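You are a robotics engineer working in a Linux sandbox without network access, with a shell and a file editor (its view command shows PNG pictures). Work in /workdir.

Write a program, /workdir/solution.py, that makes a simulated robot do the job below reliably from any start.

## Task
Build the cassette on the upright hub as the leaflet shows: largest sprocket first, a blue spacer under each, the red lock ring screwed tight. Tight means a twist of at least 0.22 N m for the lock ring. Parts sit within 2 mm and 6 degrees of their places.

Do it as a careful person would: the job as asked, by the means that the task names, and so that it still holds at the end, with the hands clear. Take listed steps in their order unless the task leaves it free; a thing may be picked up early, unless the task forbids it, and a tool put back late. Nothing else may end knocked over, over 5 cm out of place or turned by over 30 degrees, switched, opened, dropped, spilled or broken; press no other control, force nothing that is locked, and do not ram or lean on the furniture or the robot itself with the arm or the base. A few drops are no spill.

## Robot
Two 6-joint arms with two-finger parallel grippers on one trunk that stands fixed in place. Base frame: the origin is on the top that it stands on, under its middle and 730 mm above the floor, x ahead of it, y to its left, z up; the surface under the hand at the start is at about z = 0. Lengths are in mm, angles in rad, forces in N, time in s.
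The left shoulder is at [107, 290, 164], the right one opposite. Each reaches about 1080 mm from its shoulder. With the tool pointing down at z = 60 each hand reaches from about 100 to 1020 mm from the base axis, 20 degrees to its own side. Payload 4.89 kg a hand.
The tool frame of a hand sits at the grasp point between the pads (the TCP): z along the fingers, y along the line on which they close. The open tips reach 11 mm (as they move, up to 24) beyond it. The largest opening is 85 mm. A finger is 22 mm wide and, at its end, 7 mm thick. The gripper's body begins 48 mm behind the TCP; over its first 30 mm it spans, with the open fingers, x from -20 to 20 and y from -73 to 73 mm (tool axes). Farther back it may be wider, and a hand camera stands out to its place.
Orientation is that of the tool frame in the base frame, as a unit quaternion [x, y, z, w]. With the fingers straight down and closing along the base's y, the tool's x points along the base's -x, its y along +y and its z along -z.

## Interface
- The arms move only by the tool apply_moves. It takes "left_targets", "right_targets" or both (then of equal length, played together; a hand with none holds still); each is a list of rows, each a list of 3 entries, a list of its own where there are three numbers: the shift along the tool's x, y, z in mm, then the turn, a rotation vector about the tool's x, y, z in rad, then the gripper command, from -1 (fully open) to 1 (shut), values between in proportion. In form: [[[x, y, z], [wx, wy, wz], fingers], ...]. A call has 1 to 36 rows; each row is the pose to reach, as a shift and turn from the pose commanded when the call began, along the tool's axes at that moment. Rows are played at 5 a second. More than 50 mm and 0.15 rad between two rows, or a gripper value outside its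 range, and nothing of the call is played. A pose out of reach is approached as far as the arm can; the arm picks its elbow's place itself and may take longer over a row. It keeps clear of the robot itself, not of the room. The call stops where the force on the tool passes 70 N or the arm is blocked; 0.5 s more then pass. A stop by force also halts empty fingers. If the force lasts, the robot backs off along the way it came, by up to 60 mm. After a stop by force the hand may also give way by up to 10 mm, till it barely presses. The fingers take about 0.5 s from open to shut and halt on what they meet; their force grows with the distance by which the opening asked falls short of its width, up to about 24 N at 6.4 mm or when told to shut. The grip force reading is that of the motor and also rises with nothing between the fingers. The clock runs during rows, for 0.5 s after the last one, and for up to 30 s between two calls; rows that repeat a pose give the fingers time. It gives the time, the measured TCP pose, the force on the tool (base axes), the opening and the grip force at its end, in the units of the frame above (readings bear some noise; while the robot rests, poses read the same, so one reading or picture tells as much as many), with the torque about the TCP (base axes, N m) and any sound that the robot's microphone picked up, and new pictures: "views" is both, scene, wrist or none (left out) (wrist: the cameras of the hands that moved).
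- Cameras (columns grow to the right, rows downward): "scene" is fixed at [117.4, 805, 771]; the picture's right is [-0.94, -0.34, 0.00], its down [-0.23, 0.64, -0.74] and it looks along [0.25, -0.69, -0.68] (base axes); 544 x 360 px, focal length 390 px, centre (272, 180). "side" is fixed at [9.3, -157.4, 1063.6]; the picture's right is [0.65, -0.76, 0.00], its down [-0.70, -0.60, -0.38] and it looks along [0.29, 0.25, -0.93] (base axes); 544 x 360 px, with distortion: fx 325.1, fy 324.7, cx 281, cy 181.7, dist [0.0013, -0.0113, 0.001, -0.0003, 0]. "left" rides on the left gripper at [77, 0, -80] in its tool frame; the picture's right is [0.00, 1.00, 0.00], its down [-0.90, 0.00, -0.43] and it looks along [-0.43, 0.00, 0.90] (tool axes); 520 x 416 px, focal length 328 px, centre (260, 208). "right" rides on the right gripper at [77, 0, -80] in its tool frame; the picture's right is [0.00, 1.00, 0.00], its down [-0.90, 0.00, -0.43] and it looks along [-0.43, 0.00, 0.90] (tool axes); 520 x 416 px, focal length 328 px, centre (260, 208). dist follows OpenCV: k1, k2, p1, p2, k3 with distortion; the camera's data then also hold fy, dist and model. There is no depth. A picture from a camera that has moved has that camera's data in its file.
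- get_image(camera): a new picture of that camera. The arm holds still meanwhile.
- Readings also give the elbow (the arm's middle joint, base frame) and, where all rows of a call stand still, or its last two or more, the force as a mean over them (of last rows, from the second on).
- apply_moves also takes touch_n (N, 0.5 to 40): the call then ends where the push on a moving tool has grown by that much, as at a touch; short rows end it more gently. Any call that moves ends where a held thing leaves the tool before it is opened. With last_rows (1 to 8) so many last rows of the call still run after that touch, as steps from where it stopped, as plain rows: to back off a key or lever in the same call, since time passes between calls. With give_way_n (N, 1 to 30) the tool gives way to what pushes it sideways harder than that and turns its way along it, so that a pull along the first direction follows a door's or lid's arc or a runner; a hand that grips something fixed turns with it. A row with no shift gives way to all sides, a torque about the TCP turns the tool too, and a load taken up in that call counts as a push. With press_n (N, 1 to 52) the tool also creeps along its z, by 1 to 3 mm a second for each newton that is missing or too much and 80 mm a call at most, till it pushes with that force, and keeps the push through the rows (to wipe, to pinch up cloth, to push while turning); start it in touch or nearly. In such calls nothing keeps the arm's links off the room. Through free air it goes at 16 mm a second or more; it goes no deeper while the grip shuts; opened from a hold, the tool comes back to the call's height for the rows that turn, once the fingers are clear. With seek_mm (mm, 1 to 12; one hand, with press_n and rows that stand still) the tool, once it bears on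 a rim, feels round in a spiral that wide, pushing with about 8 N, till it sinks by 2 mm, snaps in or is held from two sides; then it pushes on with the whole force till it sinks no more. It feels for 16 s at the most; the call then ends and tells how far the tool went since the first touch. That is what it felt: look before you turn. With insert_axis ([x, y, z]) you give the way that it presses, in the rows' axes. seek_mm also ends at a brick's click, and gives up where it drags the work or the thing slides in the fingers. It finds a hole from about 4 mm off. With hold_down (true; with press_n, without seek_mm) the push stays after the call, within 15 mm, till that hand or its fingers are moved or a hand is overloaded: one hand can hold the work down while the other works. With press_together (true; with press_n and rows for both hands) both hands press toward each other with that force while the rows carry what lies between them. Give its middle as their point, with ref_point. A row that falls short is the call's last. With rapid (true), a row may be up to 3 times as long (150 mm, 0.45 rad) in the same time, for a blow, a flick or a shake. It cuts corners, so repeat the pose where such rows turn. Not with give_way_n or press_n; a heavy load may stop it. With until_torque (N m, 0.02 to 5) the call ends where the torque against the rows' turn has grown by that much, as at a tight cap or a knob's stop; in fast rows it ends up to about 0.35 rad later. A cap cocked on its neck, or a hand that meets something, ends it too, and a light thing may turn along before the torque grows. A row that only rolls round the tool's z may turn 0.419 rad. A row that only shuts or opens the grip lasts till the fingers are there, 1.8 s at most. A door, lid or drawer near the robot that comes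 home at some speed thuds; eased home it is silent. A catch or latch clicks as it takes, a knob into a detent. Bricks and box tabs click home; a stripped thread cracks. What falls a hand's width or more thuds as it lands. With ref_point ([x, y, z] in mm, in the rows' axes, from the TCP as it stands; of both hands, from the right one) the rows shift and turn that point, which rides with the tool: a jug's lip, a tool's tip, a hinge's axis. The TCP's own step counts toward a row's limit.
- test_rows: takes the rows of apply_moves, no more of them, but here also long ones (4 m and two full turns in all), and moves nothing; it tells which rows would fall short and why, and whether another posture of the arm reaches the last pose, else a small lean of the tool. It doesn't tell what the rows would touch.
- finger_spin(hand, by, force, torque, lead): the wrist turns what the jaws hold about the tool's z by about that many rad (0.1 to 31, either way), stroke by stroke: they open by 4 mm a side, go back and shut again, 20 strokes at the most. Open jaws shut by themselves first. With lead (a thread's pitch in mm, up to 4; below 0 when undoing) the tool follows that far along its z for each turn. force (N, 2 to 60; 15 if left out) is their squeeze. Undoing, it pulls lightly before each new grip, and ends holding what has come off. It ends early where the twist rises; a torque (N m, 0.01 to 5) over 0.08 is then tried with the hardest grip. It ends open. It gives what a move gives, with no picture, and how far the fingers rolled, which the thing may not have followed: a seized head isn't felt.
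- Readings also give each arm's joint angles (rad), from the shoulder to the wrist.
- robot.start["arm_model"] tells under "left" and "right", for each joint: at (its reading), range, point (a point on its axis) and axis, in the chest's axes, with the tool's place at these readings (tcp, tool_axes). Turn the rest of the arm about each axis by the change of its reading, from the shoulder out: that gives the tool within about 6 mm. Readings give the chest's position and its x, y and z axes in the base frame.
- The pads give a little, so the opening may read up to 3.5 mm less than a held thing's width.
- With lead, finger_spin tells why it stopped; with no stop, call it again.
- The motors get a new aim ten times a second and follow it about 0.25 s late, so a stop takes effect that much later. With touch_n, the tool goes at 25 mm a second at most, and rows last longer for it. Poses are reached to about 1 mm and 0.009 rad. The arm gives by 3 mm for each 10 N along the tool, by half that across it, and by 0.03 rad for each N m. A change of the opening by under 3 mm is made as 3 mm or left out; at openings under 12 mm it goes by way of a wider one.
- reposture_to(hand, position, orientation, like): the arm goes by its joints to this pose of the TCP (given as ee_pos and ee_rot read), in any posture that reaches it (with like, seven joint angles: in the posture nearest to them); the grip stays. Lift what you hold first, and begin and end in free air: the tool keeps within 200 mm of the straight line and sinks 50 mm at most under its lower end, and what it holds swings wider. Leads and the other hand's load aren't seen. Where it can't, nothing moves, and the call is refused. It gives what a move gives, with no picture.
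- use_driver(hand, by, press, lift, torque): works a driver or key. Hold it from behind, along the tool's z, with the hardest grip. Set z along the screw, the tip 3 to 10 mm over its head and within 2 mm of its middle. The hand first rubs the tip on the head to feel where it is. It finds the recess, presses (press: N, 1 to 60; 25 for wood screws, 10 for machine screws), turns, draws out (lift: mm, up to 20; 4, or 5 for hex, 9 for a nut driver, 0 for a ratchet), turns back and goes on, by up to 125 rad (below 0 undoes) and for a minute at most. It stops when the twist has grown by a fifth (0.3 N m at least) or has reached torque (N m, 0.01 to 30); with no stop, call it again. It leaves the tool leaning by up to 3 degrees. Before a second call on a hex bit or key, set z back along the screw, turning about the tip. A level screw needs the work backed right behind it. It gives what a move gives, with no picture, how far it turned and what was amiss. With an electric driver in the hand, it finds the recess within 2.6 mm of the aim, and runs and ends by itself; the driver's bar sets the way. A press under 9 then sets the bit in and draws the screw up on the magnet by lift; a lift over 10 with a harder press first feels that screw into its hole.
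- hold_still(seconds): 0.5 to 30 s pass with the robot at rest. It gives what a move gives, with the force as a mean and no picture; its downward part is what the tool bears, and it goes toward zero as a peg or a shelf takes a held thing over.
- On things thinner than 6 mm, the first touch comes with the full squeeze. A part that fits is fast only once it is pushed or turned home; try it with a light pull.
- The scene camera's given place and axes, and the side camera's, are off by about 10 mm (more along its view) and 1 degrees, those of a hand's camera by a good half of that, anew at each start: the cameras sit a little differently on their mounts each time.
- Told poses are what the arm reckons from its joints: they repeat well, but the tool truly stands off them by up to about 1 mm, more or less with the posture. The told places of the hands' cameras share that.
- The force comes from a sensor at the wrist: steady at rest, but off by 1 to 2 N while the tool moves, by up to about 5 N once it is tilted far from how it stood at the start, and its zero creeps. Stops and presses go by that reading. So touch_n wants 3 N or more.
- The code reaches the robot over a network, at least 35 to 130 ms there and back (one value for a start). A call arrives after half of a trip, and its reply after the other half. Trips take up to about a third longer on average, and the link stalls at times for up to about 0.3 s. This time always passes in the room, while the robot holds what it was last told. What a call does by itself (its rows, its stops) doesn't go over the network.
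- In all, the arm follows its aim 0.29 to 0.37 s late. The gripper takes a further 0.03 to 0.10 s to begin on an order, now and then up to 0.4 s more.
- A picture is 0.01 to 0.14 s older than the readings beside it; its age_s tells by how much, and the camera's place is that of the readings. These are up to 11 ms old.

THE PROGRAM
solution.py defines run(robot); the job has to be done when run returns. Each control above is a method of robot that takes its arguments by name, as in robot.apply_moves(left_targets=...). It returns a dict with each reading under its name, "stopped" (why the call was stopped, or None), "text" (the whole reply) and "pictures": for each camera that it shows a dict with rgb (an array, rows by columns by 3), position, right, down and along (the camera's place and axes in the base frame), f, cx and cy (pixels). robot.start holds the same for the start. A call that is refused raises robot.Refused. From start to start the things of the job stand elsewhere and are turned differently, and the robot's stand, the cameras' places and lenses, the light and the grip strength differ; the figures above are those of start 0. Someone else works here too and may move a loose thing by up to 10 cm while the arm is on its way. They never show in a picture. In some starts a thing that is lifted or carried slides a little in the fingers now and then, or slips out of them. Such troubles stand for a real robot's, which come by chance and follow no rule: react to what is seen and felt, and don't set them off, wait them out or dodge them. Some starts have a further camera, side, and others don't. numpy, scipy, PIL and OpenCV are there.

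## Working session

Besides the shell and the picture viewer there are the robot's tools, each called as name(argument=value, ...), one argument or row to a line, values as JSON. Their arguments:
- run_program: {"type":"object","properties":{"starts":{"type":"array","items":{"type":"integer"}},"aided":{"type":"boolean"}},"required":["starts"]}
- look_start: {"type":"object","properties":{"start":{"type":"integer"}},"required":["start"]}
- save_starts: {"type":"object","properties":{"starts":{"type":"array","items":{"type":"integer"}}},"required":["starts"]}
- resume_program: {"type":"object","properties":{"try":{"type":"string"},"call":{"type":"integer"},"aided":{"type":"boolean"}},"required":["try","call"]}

Start 0 reads:
clock: 0.0
left_ee_pos: [577.4, 465.3, 273.8]
left_ee_rot: [0.0, 1.0, 0.0, 0.0]
left_force: [0.0, 0.0, 0.0]
left_wrist_torque: [0.0, 0.0, 0.0]
left_grip_width: 85.3
left_finger_force: 0.0
left_joint angles: [-0.349, 0.04, 0.0, 1.717, 1.758, 1.571, -0.347]
left_elbow: [78.1, 418.9, 588.9]
right_ee_pos: [573.6, -158.8, 340.9]
right_ee_rot: [0.0, 1.0, 0.0, 0.0]
right_force: [0.0, 0.0, 0.0]
right_wrist_torque: [0.0, 0.0, 0.0]
right_grip_width: 85.3
right_finger_force: 0.0
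right_joint angles: [0.236, 0.162, 0.0, 1.41, 1.571, 1.571, 0.236]
right_elbow: [125.0, -397.1, 583.0]
chest position: [-0.1, -0.0, 164.1]
chest axes: [[1.0, 0.0, 0.0], [0.0, 1.0, 0.0], [0.0, 0.0, 1.0]]
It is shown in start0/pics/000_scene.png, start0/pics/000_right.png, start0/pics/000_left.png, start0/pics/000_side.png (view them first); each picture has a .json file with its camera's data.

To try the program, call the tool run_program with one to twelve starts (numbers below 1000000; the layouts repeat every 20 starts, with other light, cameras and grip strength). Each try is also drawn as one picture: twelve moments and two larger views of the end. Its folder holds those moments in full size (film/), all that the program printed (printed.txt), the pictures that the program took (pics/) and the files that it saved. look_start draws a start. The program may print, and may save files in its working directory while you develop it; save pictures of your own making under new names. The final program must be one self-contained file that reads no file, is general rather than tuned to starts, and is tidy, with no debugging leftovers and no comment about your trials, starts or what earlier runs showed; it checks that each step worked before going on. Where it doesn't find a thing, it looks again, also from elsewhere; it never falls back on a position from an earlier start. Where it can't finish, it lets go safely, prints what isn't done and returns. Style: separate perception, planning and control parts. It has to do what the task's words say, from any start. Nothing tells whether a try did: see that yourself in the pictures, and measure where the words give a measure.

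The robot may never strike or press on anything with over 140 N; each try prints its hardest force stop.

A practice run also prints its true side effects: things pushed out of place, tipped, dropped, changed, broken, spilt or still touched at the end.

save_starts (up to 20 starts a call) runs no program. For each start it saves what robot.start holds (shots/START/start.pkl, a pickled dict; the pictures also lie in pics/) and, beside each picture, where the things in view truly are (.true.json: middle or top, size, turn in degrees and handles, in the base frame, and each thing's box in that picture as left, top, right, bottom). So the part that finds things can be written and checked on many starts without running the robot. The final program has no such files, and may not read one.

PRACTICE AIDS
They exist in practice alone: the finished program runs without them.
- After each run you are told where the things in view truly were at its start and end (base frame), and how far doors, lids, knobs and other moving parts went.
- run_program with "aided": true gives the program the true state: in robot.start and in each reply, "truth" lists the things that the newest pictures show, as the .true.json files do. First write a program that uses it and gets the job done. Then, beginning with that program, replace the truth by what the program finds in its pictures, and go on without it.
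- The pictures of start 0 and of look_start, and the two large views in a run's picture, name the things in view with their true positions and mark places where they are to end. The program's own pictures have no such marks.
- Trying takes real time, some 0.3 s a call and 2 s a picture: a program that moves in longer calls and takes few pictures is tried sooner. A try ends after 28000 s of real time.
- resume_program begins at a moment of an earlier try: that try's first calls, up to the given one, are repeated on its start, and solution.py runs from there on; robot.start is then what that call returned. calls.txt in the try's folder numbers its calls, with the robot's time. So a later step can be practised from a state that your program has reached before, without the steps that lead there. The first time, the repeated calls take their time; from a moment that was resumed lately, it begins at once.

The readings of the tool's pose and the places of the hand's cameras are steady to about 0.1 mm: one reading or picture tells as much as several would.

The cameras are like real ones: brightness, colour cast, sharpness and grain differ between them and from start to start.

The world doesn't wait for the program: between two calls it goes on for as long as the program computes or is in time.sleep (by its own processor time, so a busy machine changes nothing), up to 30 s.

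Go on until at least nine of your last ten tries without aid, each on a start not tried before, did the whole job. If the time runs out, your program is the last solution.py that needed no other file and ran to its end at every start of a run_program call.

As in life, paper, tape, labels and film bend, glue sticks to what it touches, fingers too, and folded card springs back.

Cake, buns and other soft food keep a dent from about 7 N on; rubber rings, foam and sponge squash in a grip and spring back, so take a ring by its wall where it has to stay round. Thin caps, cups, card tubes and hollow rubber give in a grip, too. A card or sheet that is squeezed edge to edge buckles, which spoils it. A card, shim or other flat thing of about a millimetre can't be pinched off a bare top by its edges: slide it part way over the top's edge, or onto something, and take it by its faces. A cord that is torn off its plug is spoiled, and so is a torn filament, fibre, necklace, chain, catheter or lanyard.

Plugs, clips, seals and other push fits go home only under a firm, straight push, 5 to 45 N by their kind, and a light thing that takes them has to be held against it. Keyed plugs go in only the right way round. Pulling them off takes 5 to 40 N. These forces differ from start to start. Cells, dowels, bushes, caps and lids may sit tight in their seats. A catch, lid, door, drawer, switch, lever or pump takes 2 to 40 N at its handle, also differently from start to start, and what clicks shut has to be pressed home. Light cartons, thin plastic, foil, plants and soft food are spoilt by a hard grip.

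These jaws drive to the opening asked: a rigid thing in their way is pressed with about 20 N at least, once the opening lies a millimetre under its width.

```bash
cd /workdir && ls -laR . | head -60 && cat start0/pics/*.json && nproc && free -g && python3 -V && pip list 2>/dev/null
```

```text
.:
total 16
drwxr-xr-x  4 agent agent 4096 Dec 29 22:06 .
drwxr-xr-x 22 root  root  4096 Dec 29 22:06 ..
drwxr-xr-x  2 agent agent 4096 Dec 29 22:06 pics
drwxr-xr-x  3 agent agent 4096 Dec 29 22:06 start0

./pics:
total 8
drwxr-xr-x 2 agent agent 4096 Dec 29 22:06 .
drwxr-xr-x 4 agent agent 4096 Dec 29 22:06 ..

./start0:
total 12
drwxr-xr-x 3 agent agent 4096 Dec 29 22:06 .
drwxr-xr-x 4 agent agent 4096 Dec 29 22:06 ..
drwxr-xr-x 2 agent agent 4096 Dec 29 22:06 pics

./start0/pics:
total 1212
drwxr-xr-x 2 agent agent   4096 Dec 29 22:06 .
drwxr-xr-x 3 agent agent   4096 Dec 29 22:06 ..
-rw-r--r-- 1 agent agent    189 Jan  1  1970 000_left.json
-rw-r--r-- 1 agent agent 273792 Jan  1  1970 000_left.png
-rw-r--r-- 1 agent agent    195 Jan  1  1970 000_right.json
-rw-r--r-- 1 agent agent 323835 Jan  1  1970 000_right.png
-rw-r--r-- 1 agent agent    196 Jan  1  1970 000_scene.json
-rw-r--r-- 1 agent agent 302416 Jan  1  1970 000_scene.png
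-rw-r--r-- 1 agent agent    272 Jan  1  1970 000_side.json
-rw-r--r-- 1 agent agent 311007 Jan  1  1970 000_side.png
{"position": [500.2, 464.7, 354.6], "right": [-0.0002, 1.0, -0.0008], "down": [0.9028, 0.0006, 0.43], "along": [0.43, -0.0006, -0.9028], "f": 327.6, "cx": 260.0, "cy": 208.0, "age_s": 0.04}{"position": [496.2, -157.5, 420.3], "right": [-0.0005, 1.0, -0.0008], "down": [0.9031, 0.0009, 0.4293], "along": [0.4293, -0.0005, -0.9031], "f": 327.6, "cx": 260.0, "cy": 208.0, "age_s": 0.029}{"position": [117.4, 805.0, 771.0], "right": [-0.9421, -0.3353, 0.0], "down": [-0.2269, 0.6376, -0.7362], "along": [0.2468, -0.6936, -0.6767], "f": 389.9, "cx": 272.0, "cy": 180.0, "age_s": 0.076}{"position": [9.3, -157.4, 1063.6], "right": [0.6522, -0.758, 0.0], "down": [-0.7013, -0.6034, -0.3796], "along": [0.2877, 0.2476, -0.9252], "f": 325.1, "cx": 281.0, "cy": 181.7, "fy": 324.7, "dist": [0.0013, -0.0113, 0.001, -0.0003, 0], "model": "radial", "age_s": 0.105}2
               total        used        free      shared  buff/cache   available
Mem:               3           0           3           0           0           3
Swap:              0           0           0
Python 3.13.15
```

View /workdir/start0/pics/000_scene.png

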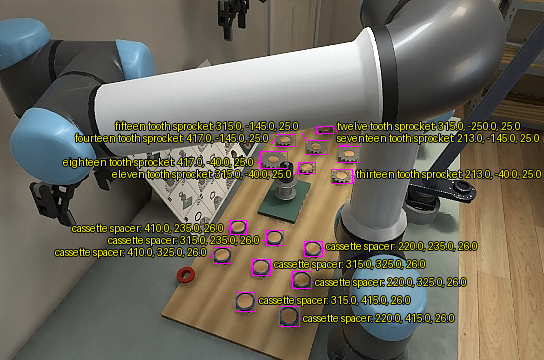

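View /workdir/start0/pics/000_right.png

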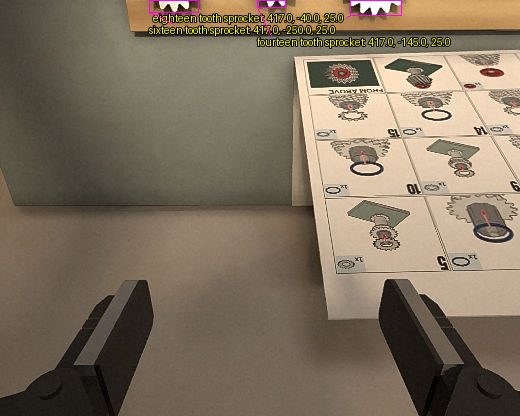

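View /workdir/start0/pics/000_left.png

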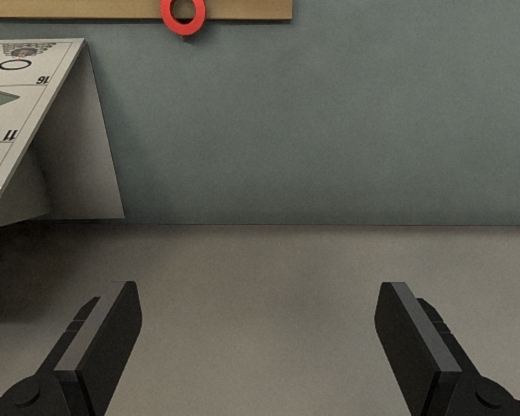

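View /workdir/start0/pics/000_side.png

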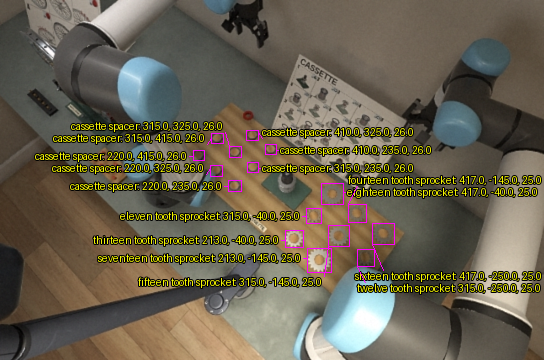

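save_starts(
  starts=[0,1,2,3,4,5,6,7,8,9,10,11,12,13,14,15,16,17,18,19],
)

```text
shots/0: start.pkl, pics/000_scene.true.json, pics/000_right.true.json, pics/000_left.true.json, pics/000_side.true.json
shots/1: start.pkl, pics/000_scene.true.json, pics/000_right.true.json, pics/000_left.true.json, pics/000_side.true.json
shots/2: start.pkl, pics/000_scene.true.json, pics/000_right.true.json, pics/000_left.true.json, pics/000_side.true.json
shots/3: start.pkl, pics/000_scene.true.json, pics/000_right.true.json, pics/000_left.true.json, pics/000_side.true.json
shots/4: start.pkl, pics/000_scene.true.json, pics/000_right.true.json, pics/000_left.true.json, pics/000_side.true.json
shots/5: start.pkl, pics/000_scene.true.json, pics/000_right.true.json, pics/000_left.true.json, pics/000_side.true.json
shots/6: start.pkl, pics/000_scene.true.json, pics/000_right.true.json, pics/000_left.true.json, pics/000_side.true.json
shots/7: start.pkl, pics/000_scene.true.json, pics/000_right.true.json, pics/000_left.true.json, pics/000_side.true.json
shots/8: start.pkl, pics/000_scene.true.json, pics/000_right.true.json, pics/000_left.true.json, pics/000_side.true.json
shots/9: start.pkl, pics/000_scene.true.json, pics/000_right.true.json, pics/000_left.true.json, pics/000_side.true.json
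shots/10: start.pkl, pics/000_scene.true.json, pics/000_right.true.json, pics/000_left.true.json, pics/000_side.true.json
shots/11: start.pkl, pics/000_scene.true.json, pics/000_right.true.json, pics/000_left.true.json, pics/000_side.true.json
shots/12: start.pkl, pics/000_scene.true.json, pics/000_right.true.json, pics/000_left.true.json, pics/000_side.true.json
shots/13: start.pkl, pics/000_scene.true.json, pics/000_right.true.json, pics/000_left.true.json, pics/000_side.true.json
shots/14: start.pkl, pics/000_scene.true.json, pics/000_right.true.json, pics/000_left.true.json, pics/000_side.true.json
shots/15: start.pkl, pics/000_scene.true.json, pics/000_right.true.json, pics/000_left.true.json, pics/000_side.true.json
shots/16: start.pkl, pics/000_scene.true.json, pics/000_right.true.json, pics/000_left.true.json, pics/000_side.true.json
shots/17: start.pkl, pics/000_scene.true.json, pics/000_right.true.json, pics/000_left.true.json, pics/000_side.true.json
shots/18: start.pkl, pics/000_scene.true.json, pics/000_right.true.json, pics/000_left.true.json, pics/000_side.true.json
shots/19: start.pkl, pics/000_scene.true.json, pics/000_right.true.json, pics/000_left.true.json, pics/000_side.true.json
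```

look_start(
  start=1,
)

```text
clock: 0.0
left_ee_pos: [510.0, 421.4, 300.4]
left_ee_rot: [0.0, 1.0, 0.0, 0.0]
left_force: [0.0, 0.0, 0.0]
left_wrist_torque: [0.0, 0.0, 0.0]
left_grip_width: 85.2
left_finger_force: 0.0
left_joint angles: [-0.305, -0.141, 0.0, 1.822, 1.679, 1.571, -0.305]
left_elbow: [4.9, 395.1, 584.9]
right_ee_pos: [555.9, -76.1, 324.4]
right_ee_rot: [0.0, 1.0, -0.001, 0.0]
right_force: [0.0, 0.0, 0.0]
right_wrist_torque: [0.0, 0.0, 0.0]
right_grip_width: 85.2
right_finger_force: 0.0
right_joint angles: [0.382, 0.23, 0.0, 1.37, 1.599, 1.571, 0.382]
right_elbow: [147.1, -377.0, 578.2]
chest position: [-0.1, -0.0, 164.0]
chest axes: [[1.0, 0.0, 0.0], [0.0, 1.0, 0.0], [0.0, 0.0, 1.0]]
pictures: runs/002_start1/pics/000_scene.png, runs/002_start1/pics/000_right.png, runs/002_start1/pics/000_left.png, runs/002_start1/pics/000_side.png
```

```bash
cd /workdir && ls shots/0 shots/0/pics && cat shots/0/pics/000_side.true.json && echo && cat shots/0/pics/000_scene.true.json | head -c 1500; python3 -c "
import pickle
d=pickle.load(open('shots/0/start.pkl','rb'))
for k,v in d.items():
    if k!='pictures': print(k,':',v)
print({k:{a:(b if a!='rgb' else b.shape) for a,b in v.items()} for k,v in d['pictures'].items()})
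"; python3 -c "
import numpy,scipy,cv2,PIL
print(numpy.__version__,scipy.__version__,cv2.__version__,PIL.__version__)
import matplotlib"
```

```text
shots/0:
pics
start.pkl

shots/0/pics:
000_left.json
000_left.png
000_left.true.json
000_right.json
000_right.png
000_right.true.json
000_scene.json
000_scene.png
000_scene.true.json
000_side.json
000_side.png
000_side.true.json
{"time_s": 0.0, "things": [{"name": "cassette spacer", "centre": [220.0, 235.0, 26.0], "size": [41.0, 41.0, 3.0], "yaw": -90.0, "tilt": 0, "foot_top_z": [24.0, 27.0], "box": [228, 180, 241, 191]}, {"name": "eighteen tooth sprocket", "centre": [417.0, -40.0, 25.0], "size": [77.0, 77.0, 2.0], "yaw": -90.0, "tilt": 0, "foot_top_z": [24.0, 26.0], "box": [321, 183, 343, 204]}, {"name": "cassette spacer", "centre": [220.0, 325.0, 26.0], "size": [41.0, 41.0, 3.0], "yaw": -90.0, "tilt": 0, "foot_top_z": [24.0, 27.0], "box": [210, 165, 222, 176]}, {"name": "seventeen tooth sprocket", "centre": [213.0, -145.0, 25.0], "size": [73.0, 73.0, 2.0], "yaw": -73.0, "tilt": 0, "foot_top_z": [24.0, 26.0], "box": [307, 248, 331, 272]}, {"name": "cassette spacer", "centre": [220.0, 415.0, 26.0], "size": [41.0, 41.0, 3.0], "yaw": -90.0, "tilt": 0, "foot_top_z": [24.0, 27.0], "box": [193, 150, 204, 160]}, {"name": "sixteen tooth sprocket", "centre": [417.0, -250.0, 25.0], "size": [69.0, 69.0, 2.0], "yaw": -56.0, "tilt": 0, "foot_top_z": [24.0, 26.0], "box": [372, 223, 394, 244]}, {"name": "cassette spacer", "centre": [315.0, 235.0, 26.0], "size": [41.0, 41.0, 3.0], "yaw": -90.0, "tilt": 0, "foot_top_z": [24.0, 27.0], "box": [247, 162, 258, 172]}, {"name": "fifteen tooth sprocket", "centre": [315.0, -145.0, 25.0], "size": [65.0, 65.0, 2.0], "yaw": -39.0, "tilt": 0, "foot_top_z": [24.0, 26.0], "box": [328, 225, 349, 246]}, {"name":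 "cassette spacer", "centre": [315.0, 325.0, 26.0], "size": [41.0, 41.0, 3.0], "yaw": -90.0, "tilt": 0, "foot_top_z": [24.0, 27.0], "box": [229, 146, 241, 157]}, {"name": "fourteen tooth sprocket", "centre": [417.0, -145.0, 25.0], "size": [61.0, 61.0, 2.0], "yaw": -22.0, "tilt": 0, "foot_top_z": [24.0, 26.0], "box": [348, 204, 366, 222]}, {"name": "cassette spacer", "centre": [315.0, 415.0, 26.0], "size": [41.0, 41.0, 3.0], "yaw": -90.0, "tilt": 0, "foot_top_z": [24.0, 27.0], "box": [211, 133, 223, 143]}, {"name": "thirteen tooth sprocket", "centre": [213.0, -40.0, 25.0], "size": [57.0, 57.0, 2.0], "yaw": -5.0, "tilt": 0, "foot_top_z": [24.0, 26.0], "box": [285, 230, 303, 247]}, {"name": "cassette spacer", "centre": [410.0, 235.0, 26.0], "size": [41.0, 41.0, 3.0], "yaw": -90.0, "tilt": 0, "foot_top_z": [24.0, 27.0], "box": [265, 144, 276, 154]}, {"name": "twelve tooth sprocket", "centre": [315.0, -250.0, 25.0], "size": [53.0, 53.0, 2.0], "yaw": 12.0, "tilt": 0, "foot_top_z": [24.0, 26.0], "box": [357, 249, 374, 266]}, {"name": "cassette spacer", "centre": [410.0, 325.0, 26.0], "size": [41.0, 41.0, 3.0], "yaw": -90.0, "tilt": 0, "foot_top_z": [24.0, 27.0], "box": [246, 130, 258, 140]}, {"name": "eleven tooth sprocket", "centre": [315.0, -40.0, 25.0], "size": [49.0, 49.0, 2.0], "yaw": 29.0, "tilt": 0, "foot_top_z": [24.0, 26.0], "box": [306, 208, 321, 223]}]}
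{"time_s": 0.0, "things": [{"name": "cassette spacer", "centre": [220.0, 235.0, 26.0], "size": [41.0, 41.0, 3.0], "yaw": -90.0, "tilt": 0, "foot_top_z": [24.0, 27.0], "box": [304, 241, 322, 256]}, {"name": "eighteen tooth sprocket", "centre": [417.0, -40.0, 25.0], "size": [77.0, 77.0, 2.0], "yaw": -90.0, "tilt": 0, "foot_top_z": [24.0, 26.0], "box": [260, 151, 287, 168]}, {"name": "cassette spacer", "centre": [220.0, 325.0, 26.0], "size": [41.0, 41.0, 3.0], "yaw": -90.0, "tilt": 0, "foot_top_z": [24.0, 27.0], "box": [292, 271, 311, 288]}, {"name": "seventeen tooth sprocket", "centre": [213.0, -145.0, 25.0], "size": [73.0, 73.0, 2.0], "yaw": -73.0, "tilt": 0, "foot_top_z": [24.0, 26.0], "box": [337, 146, 359, 162]}, {"name": "cassette spacer", "centre": [220.0, 415.0, 26.0], "size": [41.0, 41.0, 3.0], "yaw": -90.0, "tilt": 0, "foot_top_z": [24.0, 27.0], "box": [279, 306, 299, 326]}, {"name": "sixteen tooth sprocket", "centre": [417.0, -250.0, 25.0], "size": [69.0, 69.0, 2.0], "yaw": -56.0, "tilt": 0, "foot_top_z": [24.0, 26.0]}, {"name": "cassette spacer", "centre": [315.0, 235.0, 26.0], "size": [41.0, 41.0, 3.0], "yaw": -90.0, "tilt": 0, "foot_top_z": [24.0, 27.0], "box": [266, 230, 283, 245]}, {"name": "fifteen tooth sprocket", "centre": [315.0, -145.0, 25.0], "size": [65.0, 65.0, 2.0], "yaw": -39.0, "tilt": 0, "foot_top_z": [24.0, 26.0], "box": [305, 140, 327, 154]}, {"name": "cassette spacer", "centre": [315.0, 325.0, 26.0], "size": [41.0, 41.0, 3.0], "yaw": -90.0, "tilt":stopped : None
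text : clock: 0.0
left_ee_pos: [577.4, 465.3, 273.8]
left_ee_rot: [0.0, 1.0, 0.0, 0.0]
left_force: [0.0, 0.0, 0.0]
left_wrist_torque: [0.0, 0.0, 0.0]
left_grip_width: 85.3
left_finger_force: 0.0
left_joint angles: [-0.349, 0.04, 0.0, 1.717, 1.758, 1.571, -0.347]
left_elbow: [78.1, 418.9, 588.9]
right_ee_pos: [573.6, -158.8, 340.9]
right_ee_rot: [0.0, 1.0, 0.0, 0.0]
right_force: [0.0, 0.0, 0.0]
right_wrist_torque: [0.0, 0.0, 0.0]
right_grip_width: 85.3
right_finger_force: 0.0
right_joint angles: [0.236, 0.162, 0.0, 1.41, 1.571, 1.571, 0.236]
right_elbow: [125.0, -397.1, 583.0]
chest position: [-0.1, -0.0, 164.1]
chest axes: [[1.0, 0.0, 0.0], [0.0, 1.0, 0.0], [0.0, 0.0, 1.0]]
clock : 0.0
left_ee_pos : [577.4, 465.3, 273.8]
left_ee_rot : [0.0, 1.0, 0.0, 0.0]
left_force : [0.0, 0.0, 0.0]
left_wrist_torque : [0.0, 0.0, 0.0]
left_grip_width : 85.3
left_finger_force : 0.0
left_joint angles : [-0.349, 0.04, 0.0, 1.717, 1.758, 1.571, -0.347]
left_elbow : [78.1, 418.9, 588.9]
right_ee_pos : [573.6, -158.8, 340.9]
right_ee_rot : [0.0, 1.0, 0.0, 0.0]
right_force : [0.0, 0.0, 0.0]
right_wrist_torque : [0.0, 0.0, 0.0]
right_grip_width : 85.3
right_finger_force : 0.0
right_joint angles : [0.236, 0.162, 0.0, 1.41, 1.571, 1.571, 0.236]
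right_elbow : [125.0, -397.1, 583.0]
chest position : [-0.1, -0.0, 164.1]
chest axes : [[1.0, 0.0, 0.0], [0.0, 1.0, 0.0], [0.0, 0.0, 1.0]]
arm_model : {'left': {'at': [-0.34837, 0.03944, 0.0, 1.71758, 1.75685, 1.57062, -0.34819], 'range': [[-2.96706, 2.96706], [-1.65806, 1.95477], [0.0, 0.0], [0.03491, 2.86234], [-1.15192, 4.76475], [-2.96706, 2.96706], [-3.05433, 3.05433]], 'point': [[60.0, 420.0, 0.0], [107.1, 290.3, 0.0], [107.1, 290.3, 0.0], [78.1, 419.1, 424.7], [440.2, 550.6, 352.1], [483.6, 431.2, 352.1], [577.6, 465.4, 252.1]], 'axis': [[0.0, 0.0, -1.0], [-0.3413, 0.9399, 0.0], [0.0, 0.0, 0.0], [-0.3413, 0.9399, 0.0], [0.3413, -0.9399, 0.0], [0.9399, 0.3413, -0.0002], [0.0001, 0.0003, 1.0]], 'slides': [False, False, False, False, False, False, False], 'tcp': [577.5, 465.3, 110.0], 'tool_axes': [[-1.0, -0.0001, 0.0001], [-0.0001, 1.0, -0.0003], [-0.0001, -0.0003, -1.0]]}, 'right': {'at': [0.23614, 0.16197, 0.0, 1.41005, 1.57132, 1.57097, 0.23597], 'range': [[-2.96706, 2.96706], [-1.65806, 1.95477], [0.0, 0.0], [0.03491, 2.86234], [-1.15192, 4.76475], [-2.96706, 2.96706], [-3.05433, 3.05433]], 'point': [[60.0, -420.0, 0.0], [27.7, -285.8, 0.0], [27.7, -285.8, 0.0], [125.0, -397.2, 419.5], [506.1, -305.5, 419.0], [476.4, -182.0, 419.0], [573.6, -158.6, 318.9]], 'axis': [[0.0, 0.0, 1.0], [-0.2339, 0.9723, 0.0], [0.0, 0.0, 0.0], [-0.2339, 0.9723, 0.0], [0.2339, -0.9723, 0.0], [-0.9723, -0.2339, 0.0008], [-0.0007, -0.0003, -1.0]], 'slides': [False, False, False, False, False, False, False], 'tcp': [573.5, -158.7, 176.9], 'tool_axes': [[-1.0, -0.0001, 0.0007], [-0.0001, 1.0, -0.0003], [-0.0007, -0.0003, -1.0]]}}
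{'scene': {'position': array([117.4, 805. , 771. ]), 'right': array([-0.9421, -0.3353,  0.    ]), 'down': array([-0.2269,  0.6376, -0.7362]), 'along': array([ 0.2468, -0.6936, -0.6767]), 'f': 389.9, 'cx': 272.0, 'cy': 180.0, 'age_s': 0.076, 'rgb': (360, 544, 3)}, 'right': {'position': array([ 496.2, -157.5,  420.3]), 'right': array([-5.e-04,  1.e+00, -8.e-04]), 'down': array([9.031e-01, 9.000e-04, 4.293e-01]), 'along': array([ 4.293e-01, -5.000e-04, -9.031e-01]), 'f': 327.6, 'cx': 260.0, 'cy': 208.0, 'age_s': 0.029, 'rgb': (416, 520, 3)}, 'left': {'position': array([500.2, 464.7, 354.6]), 'right': array([-2.e-04,  1.e+00, -8.e-04]), 'down': array([9.028e-01, 6.000e-04, 4.300e-01]), 'along': array([ 4.300e-01, -6.000e-04, -9.028e-01]), 'f': 327.6, 'cx': 260.0, 'cy': 208.0, 'age_s': 0.04, 'rgb': (416, 520, 3)}, 'side': {'position': array([   9.3, -157.4, 1063.6]), 'right': array([ 0.6522, -0.758 ,  0.    ]), 'down': array([-0.7013, -0.6034, -0.3796]), 'along': array([ 0.2877,  0.2476, -0.9252]), 'f': 325.1, 'cx': 281.0, 'cy': 181.7, 'fy': 324.7, 'dist': array([ 0.0013, -0.0113,  0.001 , -0.0003,  0.    ]), 'model': 'radial', 'age_s': 0.105, 'rgb': (360, 544, 3)}}
2.3.5 1.16.1 4.12.0 12.3.0Traceback (most recent call last):
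  File "<string>", line 4, in <module>
    import matplotlib
ModuleNotFoundError: No module named 'matplotlib'
```

```bash
cd /workdir && mkdir -p tmp && cat > tmp/m1.py <<'E'
import pickle, json, numpy as np, cv2, glob
for s in range(20):
    d=pickle.load(open(f'shots/{s}/start.pkl','rb'))
    th={}
    for f in glob.glob(f'shots/{s}/pics/*.true.json'):
        for t in json.load(open(f))['things']:
            th[(t['name'],tuple(t['centre']))]=t
    print(s,list(d['pictures']),d['left_ee_pos'],d['right_ee_pos'],d['chest position'], d['pictures']['scene']['position'])
    print('   ',[(k[0].split()[0],[int(x) for x in k[1]],int(t['yaw'])) for k,t in sorted(th.items()) if 'spacer' not in k[0]])
    print('   ',[([int(x) for x in k[1]],int(t['yaw'])) for k,t in sorted(th.items()) if 'spacer' in k[0]])
ims=[pickle.load(open(f'shots/{s}/start.pkl','rb'))['pictures']['scene']['rgb'] for s in range(20)]
for k in range(2):
    sub=ims[k*10:k*10+10]+[np.zeros_like(ims[0])]*2
    cv2.imwrite(f'tmp/scenes{k}.png',np.vstack([np.hstack(sub[i*3:i*3+3]) for i in range(4)])[...,::-1])
E
python3 tmp/m1.py
```

```text
0 ['scene', 'right', 'left', 'side'] [577.4, 465.3, 273.8] [573.6, -158.8, 340.9] [-0.1, -0.0, 164.1] [117.4 805.  771. ]
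    [('eighteen', [417, -40, 25], -90), ('eleven', [315, -40, 25], 29), ('fifteen', [315, -145, 25], -39), ('fourteen', [417, -145, 25], -22), ('seventeen', [213, -145, 25], -73), ('sixteen', [417, -250, 25], -56), ('thirteen', [213, -40, 25], -5), ('twelve', [315, -250, 25], 12)]
    [([220, 235, 26], -90), ([220, 325, 26], -90), ([220, 415, 26], -90), ([315, 235, 26], -90), ([315, 325, 26], -90), ([315, 415, 26], -90), ([410, 235, 26], -90), ([410, 325, 26], -90)]
1 ['scene', 'right', 'left', 'side'] [510.0, 421.4, 300.4] [555.9, -76.1, 324.4] [-0.1, -0.0, 164.0] [ 271.5 -672.4  700.7]
    [('eighteen', [417, -40, 25], -90), ('eleven', [315, -40, 25], 29), ('fifteen', [315, -145, 25], -39), ('fourteen', [417, -145, 25], -22), ('seventeen', [213, -145, 25], -73), ('sixteen', [417, -250, 25], -56), ('thirteen', [213, -40, 25], -5), ('twelve', [315, -250, 25], 12)]
    [([220, 235, 26], -90), ([220, 325, 26], -90), ([220, 415, 26], -90), ([315, 235, 26], -90), ([315, 325, 26], -90), ([315, 415, 26], -90), ([410, 235, 26], -90), ([410, 325, 26], -90)]
2 ['scene', 'right', 'left', 'side'] [525.0, 198.4, 364.0] [574.3, -273.8, 321.0] [-0.1, 0.0, 164.2] [ -49.5  953.1 1512.9]
    [('eighteen', [467, -90, 25], -90), ('eleven', [365, -90, 25], 29), ('fifteen', [365, -195, 25], -39), ('fourteen', [467, -195, 25], -22), ('seventeen', [263, -195, 25], -73), ('sixteen', [467, -300, 25], -56), ('thirteen', [263, -90, 25], -5), ('twelve', [365, -300, 25], 12)]
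    [([270, 185, 26], -90), ([270, 275, 26], -90), ([270, 365, 26], -90), ([365, 185, 26], -90), ([365, 275, 26], -90), ([365, 365, 26], -90), ([460, 185, 26], -90), ([460, 275, 26], -90)]
3 ['scene', 'right', 'left', 'side'] [505.2, 317.8, 372.9] [547.8, -120.3, 325.0] [0.1, -0.0, 164.0] [ 55.4 774.8 714.4]
    [('eighteen', [417, -40, 25], -90), ('eleven', [315, -40, 25], 29), ('fifteen', [315, -145, 25], -39), ('fourteen', [417, -145, 25], -22), ('seventeen', [213, -145, 25], -73), ('sixteen', [417, -250, 25], -56), ('thirteen', [213, -40, 25], -5), ('twelve', [315, -250, 25], 12)]
    [([220, 235, 26], -90), ([220, 325, 26], -90), ([220, 415, 26], -90), ([315, 235, 26], -90), ([315, 325, 26], -90), ([315, 415, 26], -90), ([410, 235, 26], -90), ([410, 325, 26], -90)]
4 ['scene', 'right', 'left', 'side'] [574.6, 389.4, 345.3] [539.0, -154.4, 378.4] [-0.1, 0.1, 163.7] [147.6 881.3 701.2]
    [('eighteen', [467, -40, 25], -90), ('eleven', [365, -40, 25], 29), ('fifteen', [365, -145, 25], -39), ('fourteen', [467, -145, 25], -22), ('seventeen', [263, -145, 25], -73), ('sixteen', [467, -250, 25], -56), ('thirteen', [263, -40, 25], -5), ('twelve', [365, -250, 25], 12)]
    [([270, 235, 26], -90), ([270, 325, 26], -90), ([270, 415, 26], -90), ([365, 235, 26], -90), ([365, 325, 26], -90), ([365, 415, 26], -90), ([460, 235, 26], -90), ([460, 325, 26], -90)]
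5 ['scene', 'right', 'left', 'side'] [620.1, 473.8, 316.2] [553.8, -88.0, 272.8] [0.1, 0.0, 163.9] [ 309.4  940.9 1187.2]
    [('eighteen', [417, -40, 25], -90), ('eleven', [315, -40, 25], 29), ('fifteen', [315, -145, 25], -39), ('fourteen', [417, -145, 25], -22), ('lock', [401, 499, 15], 137), ('seventeen', [213, -145, 25], -73), ('sixteen', [417, -250, 25], -56), ('thirteen', [213, -40, 25], -5), ('twelve', [315, -250, 25], 12)]
    [([220, 235, 26], -90), ([220, 325, 26], -90), ([220, 415, 26], -90), ([315, 235, 26], -90), ([315, 325, 26], -90), ([315, 415, 26], -90), ([410, 325, 26], -90)]
6 ['scene', 'right', 'left', 'side'] [523.8, 316.9, 328.8] [551.4, -102.8, 326.9] [-0.0, 0.1, 164.1] [-262.   978.  1550.2]
    [('eighteen', [467, -40, 25], -90), ('eleven', [365, -40, 25], 29), ('fifteen', [365, -145, 25], -39), ('fourteen', [467, -145, 25], -22), ('lock', [404, 506, 12], 170), ('seventeen', [263, -145, 25], -73), ('sixteen', [467, -250, 25], -56), ('twelve', [365, -250, 25], 12)]
    [([270, 235, 26], -90), ([270, 325, 26], -90), ([270, 415, 26], -90), ([365, 235, 26], -90), ([365, 325, 26], -90), ([365, 415, 26], -90), ([460, 235, 26], -90), ([460, 325, 26], -90)]
7 ['scene', 'right', 'left', 'side'] [583.1, 372.8, 306.2] [541.5, -146.9, 333.1] [0.0, -0.1, 164.1] [ 347.  -960.5  884.8]
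    [('eighteen', [417, -40, 25], -90), ('eleven', [315, -40, 25], 29), ('fifteen', [315, -145, 25], -39), ('fourteen', [417, -145, 25], -22), ('seventeen', [213, -145, 25], -73), ('sixteen', [417, -250, 25], -56), ('thirteen', [213, -40, 25], -5), ('twelve', [315, -250, 25], 12)]
    [([220, 235, 26], -90), ([220, 325, 26], -90), ([220, 415, 26], -90), ([315, 235, 26], -90), ([315, 325, 26], -90), ([315, 415, 26], -90), ([410, 235, 26], -90), ([410, 325, 26], -90)]
8 ['scene', 'right', 'left', 'side'] [582.0, 238.1, 344.2] [594.1, -258.6, 361.6] [-0.0, -0.0, 163.8] [ 10.  767.4 704.6]
    [('eighteen', [467, -90, 25], -90), ('eleven', [365, -90, 25], 29), ('fifteen', [365, -195, 25], -39), ('fourteen', [467, -195, 25], -22), ('seventeen', [263, -195, 25], -73), ('sixteen', [467, -300, 25], -56), ('thirteen', [263, -90, 25], -5), ('twelve', [365, -300, 25], 12)]
    [([270, 185, 26], -90), ([270, 275, 26], -90), ([270, 365, 26], -90), ([365, 185, 26], -90), ([365, 275, 26], -90), ([365, 365, 26], -90), ([460, 185, 26], -90), ([460, 275, 26], -90)]
9 ['scene', 'right', 'left', 'side'] [514.2, 419.2, 311.1] [460.8, -114.6, 381.6] [0.1, 0.0, 163.9] [ 318.9 -628.9  770.6]
    [('eighteen', [417, -40, 25], -90), ('eleven', [315, -40, 25], 29), ('fifteen', [315, -145, 25], -39), ('fourteen', [417, -145, 25], -22), ('seventeen', [213, -145, 25], -73), ('sixteen', [417, -250, 25], -56), ('thirteen', [213, -40, 25], -5), ('twelve', [315, -250, 25], 12)]
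    [([220, 235, 26], -90), ([220, 325, 26], -90), ([220, 415, 26], -90), ([315, 235, 26], -90), ([315, 325, 26], -90), ([315, 415, 26], -90), ([410, 235, 26], -90), ([410, 325, 26], -90)]
10 ['scene', 'right', 'left', 'side'] [454.5, 329.0, 283.4] [557.8, -63.0, 341.4] [-0.1, 0.1, 164.0] [ -90.5 1051.7  952.3]
    [('eighteen', [417, -40, 25], -90), ('eleven', [315, -40, 25], 29), ('fifteen', [315, -145, 25], -39), ('fourteen', [417, -145, 25], -22), ('seventeen', [213, -145, 25], -73), ('sixteen', [417, -250, 25], -56), ('thirteen', [213, -40, 25], -5), ('twelve', [315, -250, 25], 12)]
    [([220, 235, 26], -90), ([220, 325, 26], -90), ([220, 415, 26], -90), ([315, 235, 26], -90), ([315, 325, 26], -90), ([315, 415, 26], -90), ([410, 235, 26], -90), ([410, 325, 26], -90)]
11 ['scene', 'right', 'left', 'side'] [629.6, 477.8, 273.0] [551.6, -102.9, 285.5] [-0.0, -0.1, 163.9] [ 384.8 -907.8 1572.6]
    [('eighteen', [417, -40, 25], -90), ('eleven', [315, -40, 25], 29), ('fifteen', [315, -145, 25], -39), ('fourteen', [417, -145, 25], -22), ('lock', [325, 464, 17], 96), ('seventeen', [213, -145, 25], -73), ('sixteen', [417, -250, 25], -56), ('thirteen', [213, -40, 25], -5), ('twelve', [315, -250, 25], 12)]
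    [([220, 235, 26], -90), ([220, 325, 26], -90), ([315, 235, 26], -90), ([315, 325, 26], -90), ([315, 415, 26], -90), ([410, 235, 26], -90), ([410, 325, 26], -90)]
12 ['scene', 'right', 'left', 'side'] [485.1, 377.5, 367.0] [546.7, -126.2, 356.0] [0.1, 0.0, 164.3] [ 60.5 822.6 684.8]
    [('eighteen', [417, -40, 25], -90), ('eleven', [315, -40, 25], 29), ('fifteen', [315, -145, 25], -39), ('fourteen', [417, -145, 25], -22), ('seventeen', [213, -145, 25], -73), ('sixteen', [417, -250, 25], -56), ('thirteen', [213, -40, 25], -5), ('twelve', [315, -250, 25], 12)]
    [([220, 235, 26], -90), ([220, 325, 26], -90), ([220, 415, 26], -90), ([315, 235, 26], -90), ([315, 325, 26], -90), ([315, 415, 26], -90), ([410, 235, 26], -90), ([410, 325, 26], -90)]
13 ['scene', 'right', 'left', 'side'] [497.4, 331.5, 336.0] [554.2, -91.1, 273.2] [-0.1, -0.1, 164.2] [ 111.7 -978.8 1466.1]
    [('eighteen', [417, -40, 25], -90), ('eleven', [315, -40, 25], 29), ('fifteen', [315, -145, 25], -39), ('fourteen', [417, -145, 25], -22), ('seventeen', [213, -145, 25], -73), ('sixteen', [417, -250, 25], -56), ('thirteen', [213, -40, 25], -5), ('twelve', [315, -250, 25], 12)]
    [([220, 235, 26], -90), ([220, 325, 26], -90), ([220, 415, 26], -90), ([315, 235, 26], -90), ([315, 325, 26], -90), ([315, 415, 26], -90), ([410, 235, 26], -90), ([410, 325, 26], -90)]
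14 ['scene', 'right', 'left', 'side'] [575.3, 429.5, 303.9] [554.6, -84.9, 277.0] [-0.1, 0.0, 164.0] [133.  814.3 766.8]
    [('eighteen', [417, -40, 25], -90), ('eleven', [315, -40, 25], 29), ('fifteen', [315, -145, 25], -39), ('fourteen', [417, -145, 25], -22), ('seventeen', [213, -145, 25], -73), ('sixteen', [417, -250, 25], -56), ('thirteen', [213, -40, 25], -5), ('twelve', [315, -250, 25], 12)]
    [([220, 235, 26], -90), ([220, 325, 26], -90), ([220, 415, 26], -90), ([315, 235, 26], -90), ([315, 325, 26], -90), ([315, 415, 26], -90), ([410, 235, 26], -90), ([410, 325, 26], -90)]
15 ['scene', 'right', 'left', 'side'] [626.0, 458.4, 282.9] [547.6, -121.9, 308.4] [-0.0, -0.1, 163.9] [ 55.2 839.7 714.1]
    [('eighteen', [417, -40, 25], -90), ('eleven', [315, -40, 25], 29), ('fifteen', [315, -145, 25], -39), ('fourteen', [417, -145, 25], -22), ('seventeen', [213, -145, 25], -73), ('sixteen', [417, -250, 25], -56), ('thirteen', [213, -40, 25], -5), ('twelve', [315, -250, 25], 12)]
    [([220, 235, 26], -90), ([220, 325, 26], -90), ([220, 415, 26], -90), ([315, 235, 26], -90), ([315, 325, 26], -90), ([315, 415, 26], -90), ([410, 235, 26], -90), ([410, 325, 26], -90)]
16 ['scene', 'right', 'left', 'side'] [483.0, 285.7, 378.7] [557.6, -61.1, 284.1] [0.1, -0.0, 163.9] [256.1 752.2 777.1]
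    [('eighteen', [417, -40, 25], -90), ('eleven', [315, -40, 25], 29), ('fifteen', [315, -145, 25], -39), ('fourteen', [417, -145, 25], -22), ('seventeen', [213, -145, 25], -73), ('sixteen', [417, -250, 25], -56), ('thirteen', [213, -40, 25], -5), ('twelve', [315, -250, 25], 12)]
    [([220, 235, 26], -90), ([220, 325, 26], -90), ([220, 415, 26], -90), ([315, 235, 26], -90), ([315, 325, 26], -90), ([315, 415, 26], -90), ([410, 235, 26], -90), ([410, 325, 26], -90)]
17 ['scene', 'right', 'left', 'side'] [613.5, 488.3, 338.5] [556.0, -73.7, 302.8] [0.0, -0.0, 163.9] [-86.1  15.1 820.1]
    [('eighteen', [417, -40, 25], -90), ('eleven', [315, -40, 25], 29), ('fifteen', [315, -145, 25], -39), ('fourteen', [417, -145, 25], -22), ('seventeen', [213, -145, 25], -73), ('sixteen', [417, -250, 25], -56), ('thirteen', [213, -40, 25], -5), ('twelve', [315, -250, 25], 12)]
    [([220, 235, 26], -90), ([220, 325, 26], -90), ([220, 415, 26], -90), ([315, 235, 26], -90), ([315, 325, 26], -90), ([315, 415, 26], -90), ([410, 235, 26], -90), ([410, 325, 26], -90)]
18 ['scene', 'right', 'left', 'side'] [506.8, 392.5, 305.7] [470.8, -59.2, 378.7] [0.0, 0.1, 164.0] [ 455.8 -595.4  776.1]
    [('eighteen', [417, -40, 25], -90), ('eleven', [315, -40, 25], 29), ('fifteen', [315, -145, 25], -39), ('fourteen', [417, -145, 25], -22), ('seventeen', [213, -145, 25], -73), ('sixteen', [417, -250, 25], -56), ('thirteen', [213, -40, 25], -5), ('twelve', [315, -250, 25], 12)]
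    [([220, 235, 26], -90), ([220, 325, 26], -90), ([220, 415, 26], -90), ([315, 235, 26], -90), ([315, 325, 26], -90), ([315, 415, 26], -90), ([410, 235, 26], -90), ([410, 325, 26], -90)]
19 ['scene', 'right', 'left', 'side'] [589.7, 456.8, 364.8] [538.1, -158.3, 320.2] [0.1, -0.0, 164.2] [ 461.4 -967.2 1531.4]
    [('eighteen', [417, -40, 25], -90), ('eleven', [315, -40, 25], 29), ('fifteen', [315, -145, 25], -39), ('fourteen', [417, -145, 25], -22), ('lock', [378, 432, 17], -21), ('seventeen', [213, -145, 25], -73), ('sixteen', [417, -250, 25], -56), ('twelve', [315, -250, 25], 12)]
    [([220, 235, 26], -90), ([220, 325, 26], -90), ([220, 415, 26], -90), ([315, 235, 26], -90), ([315, 325, 26], -90), ([315, 415, 26], -90), ([410, 235, 26], -90), ([410, 325, 26], -90)]
```

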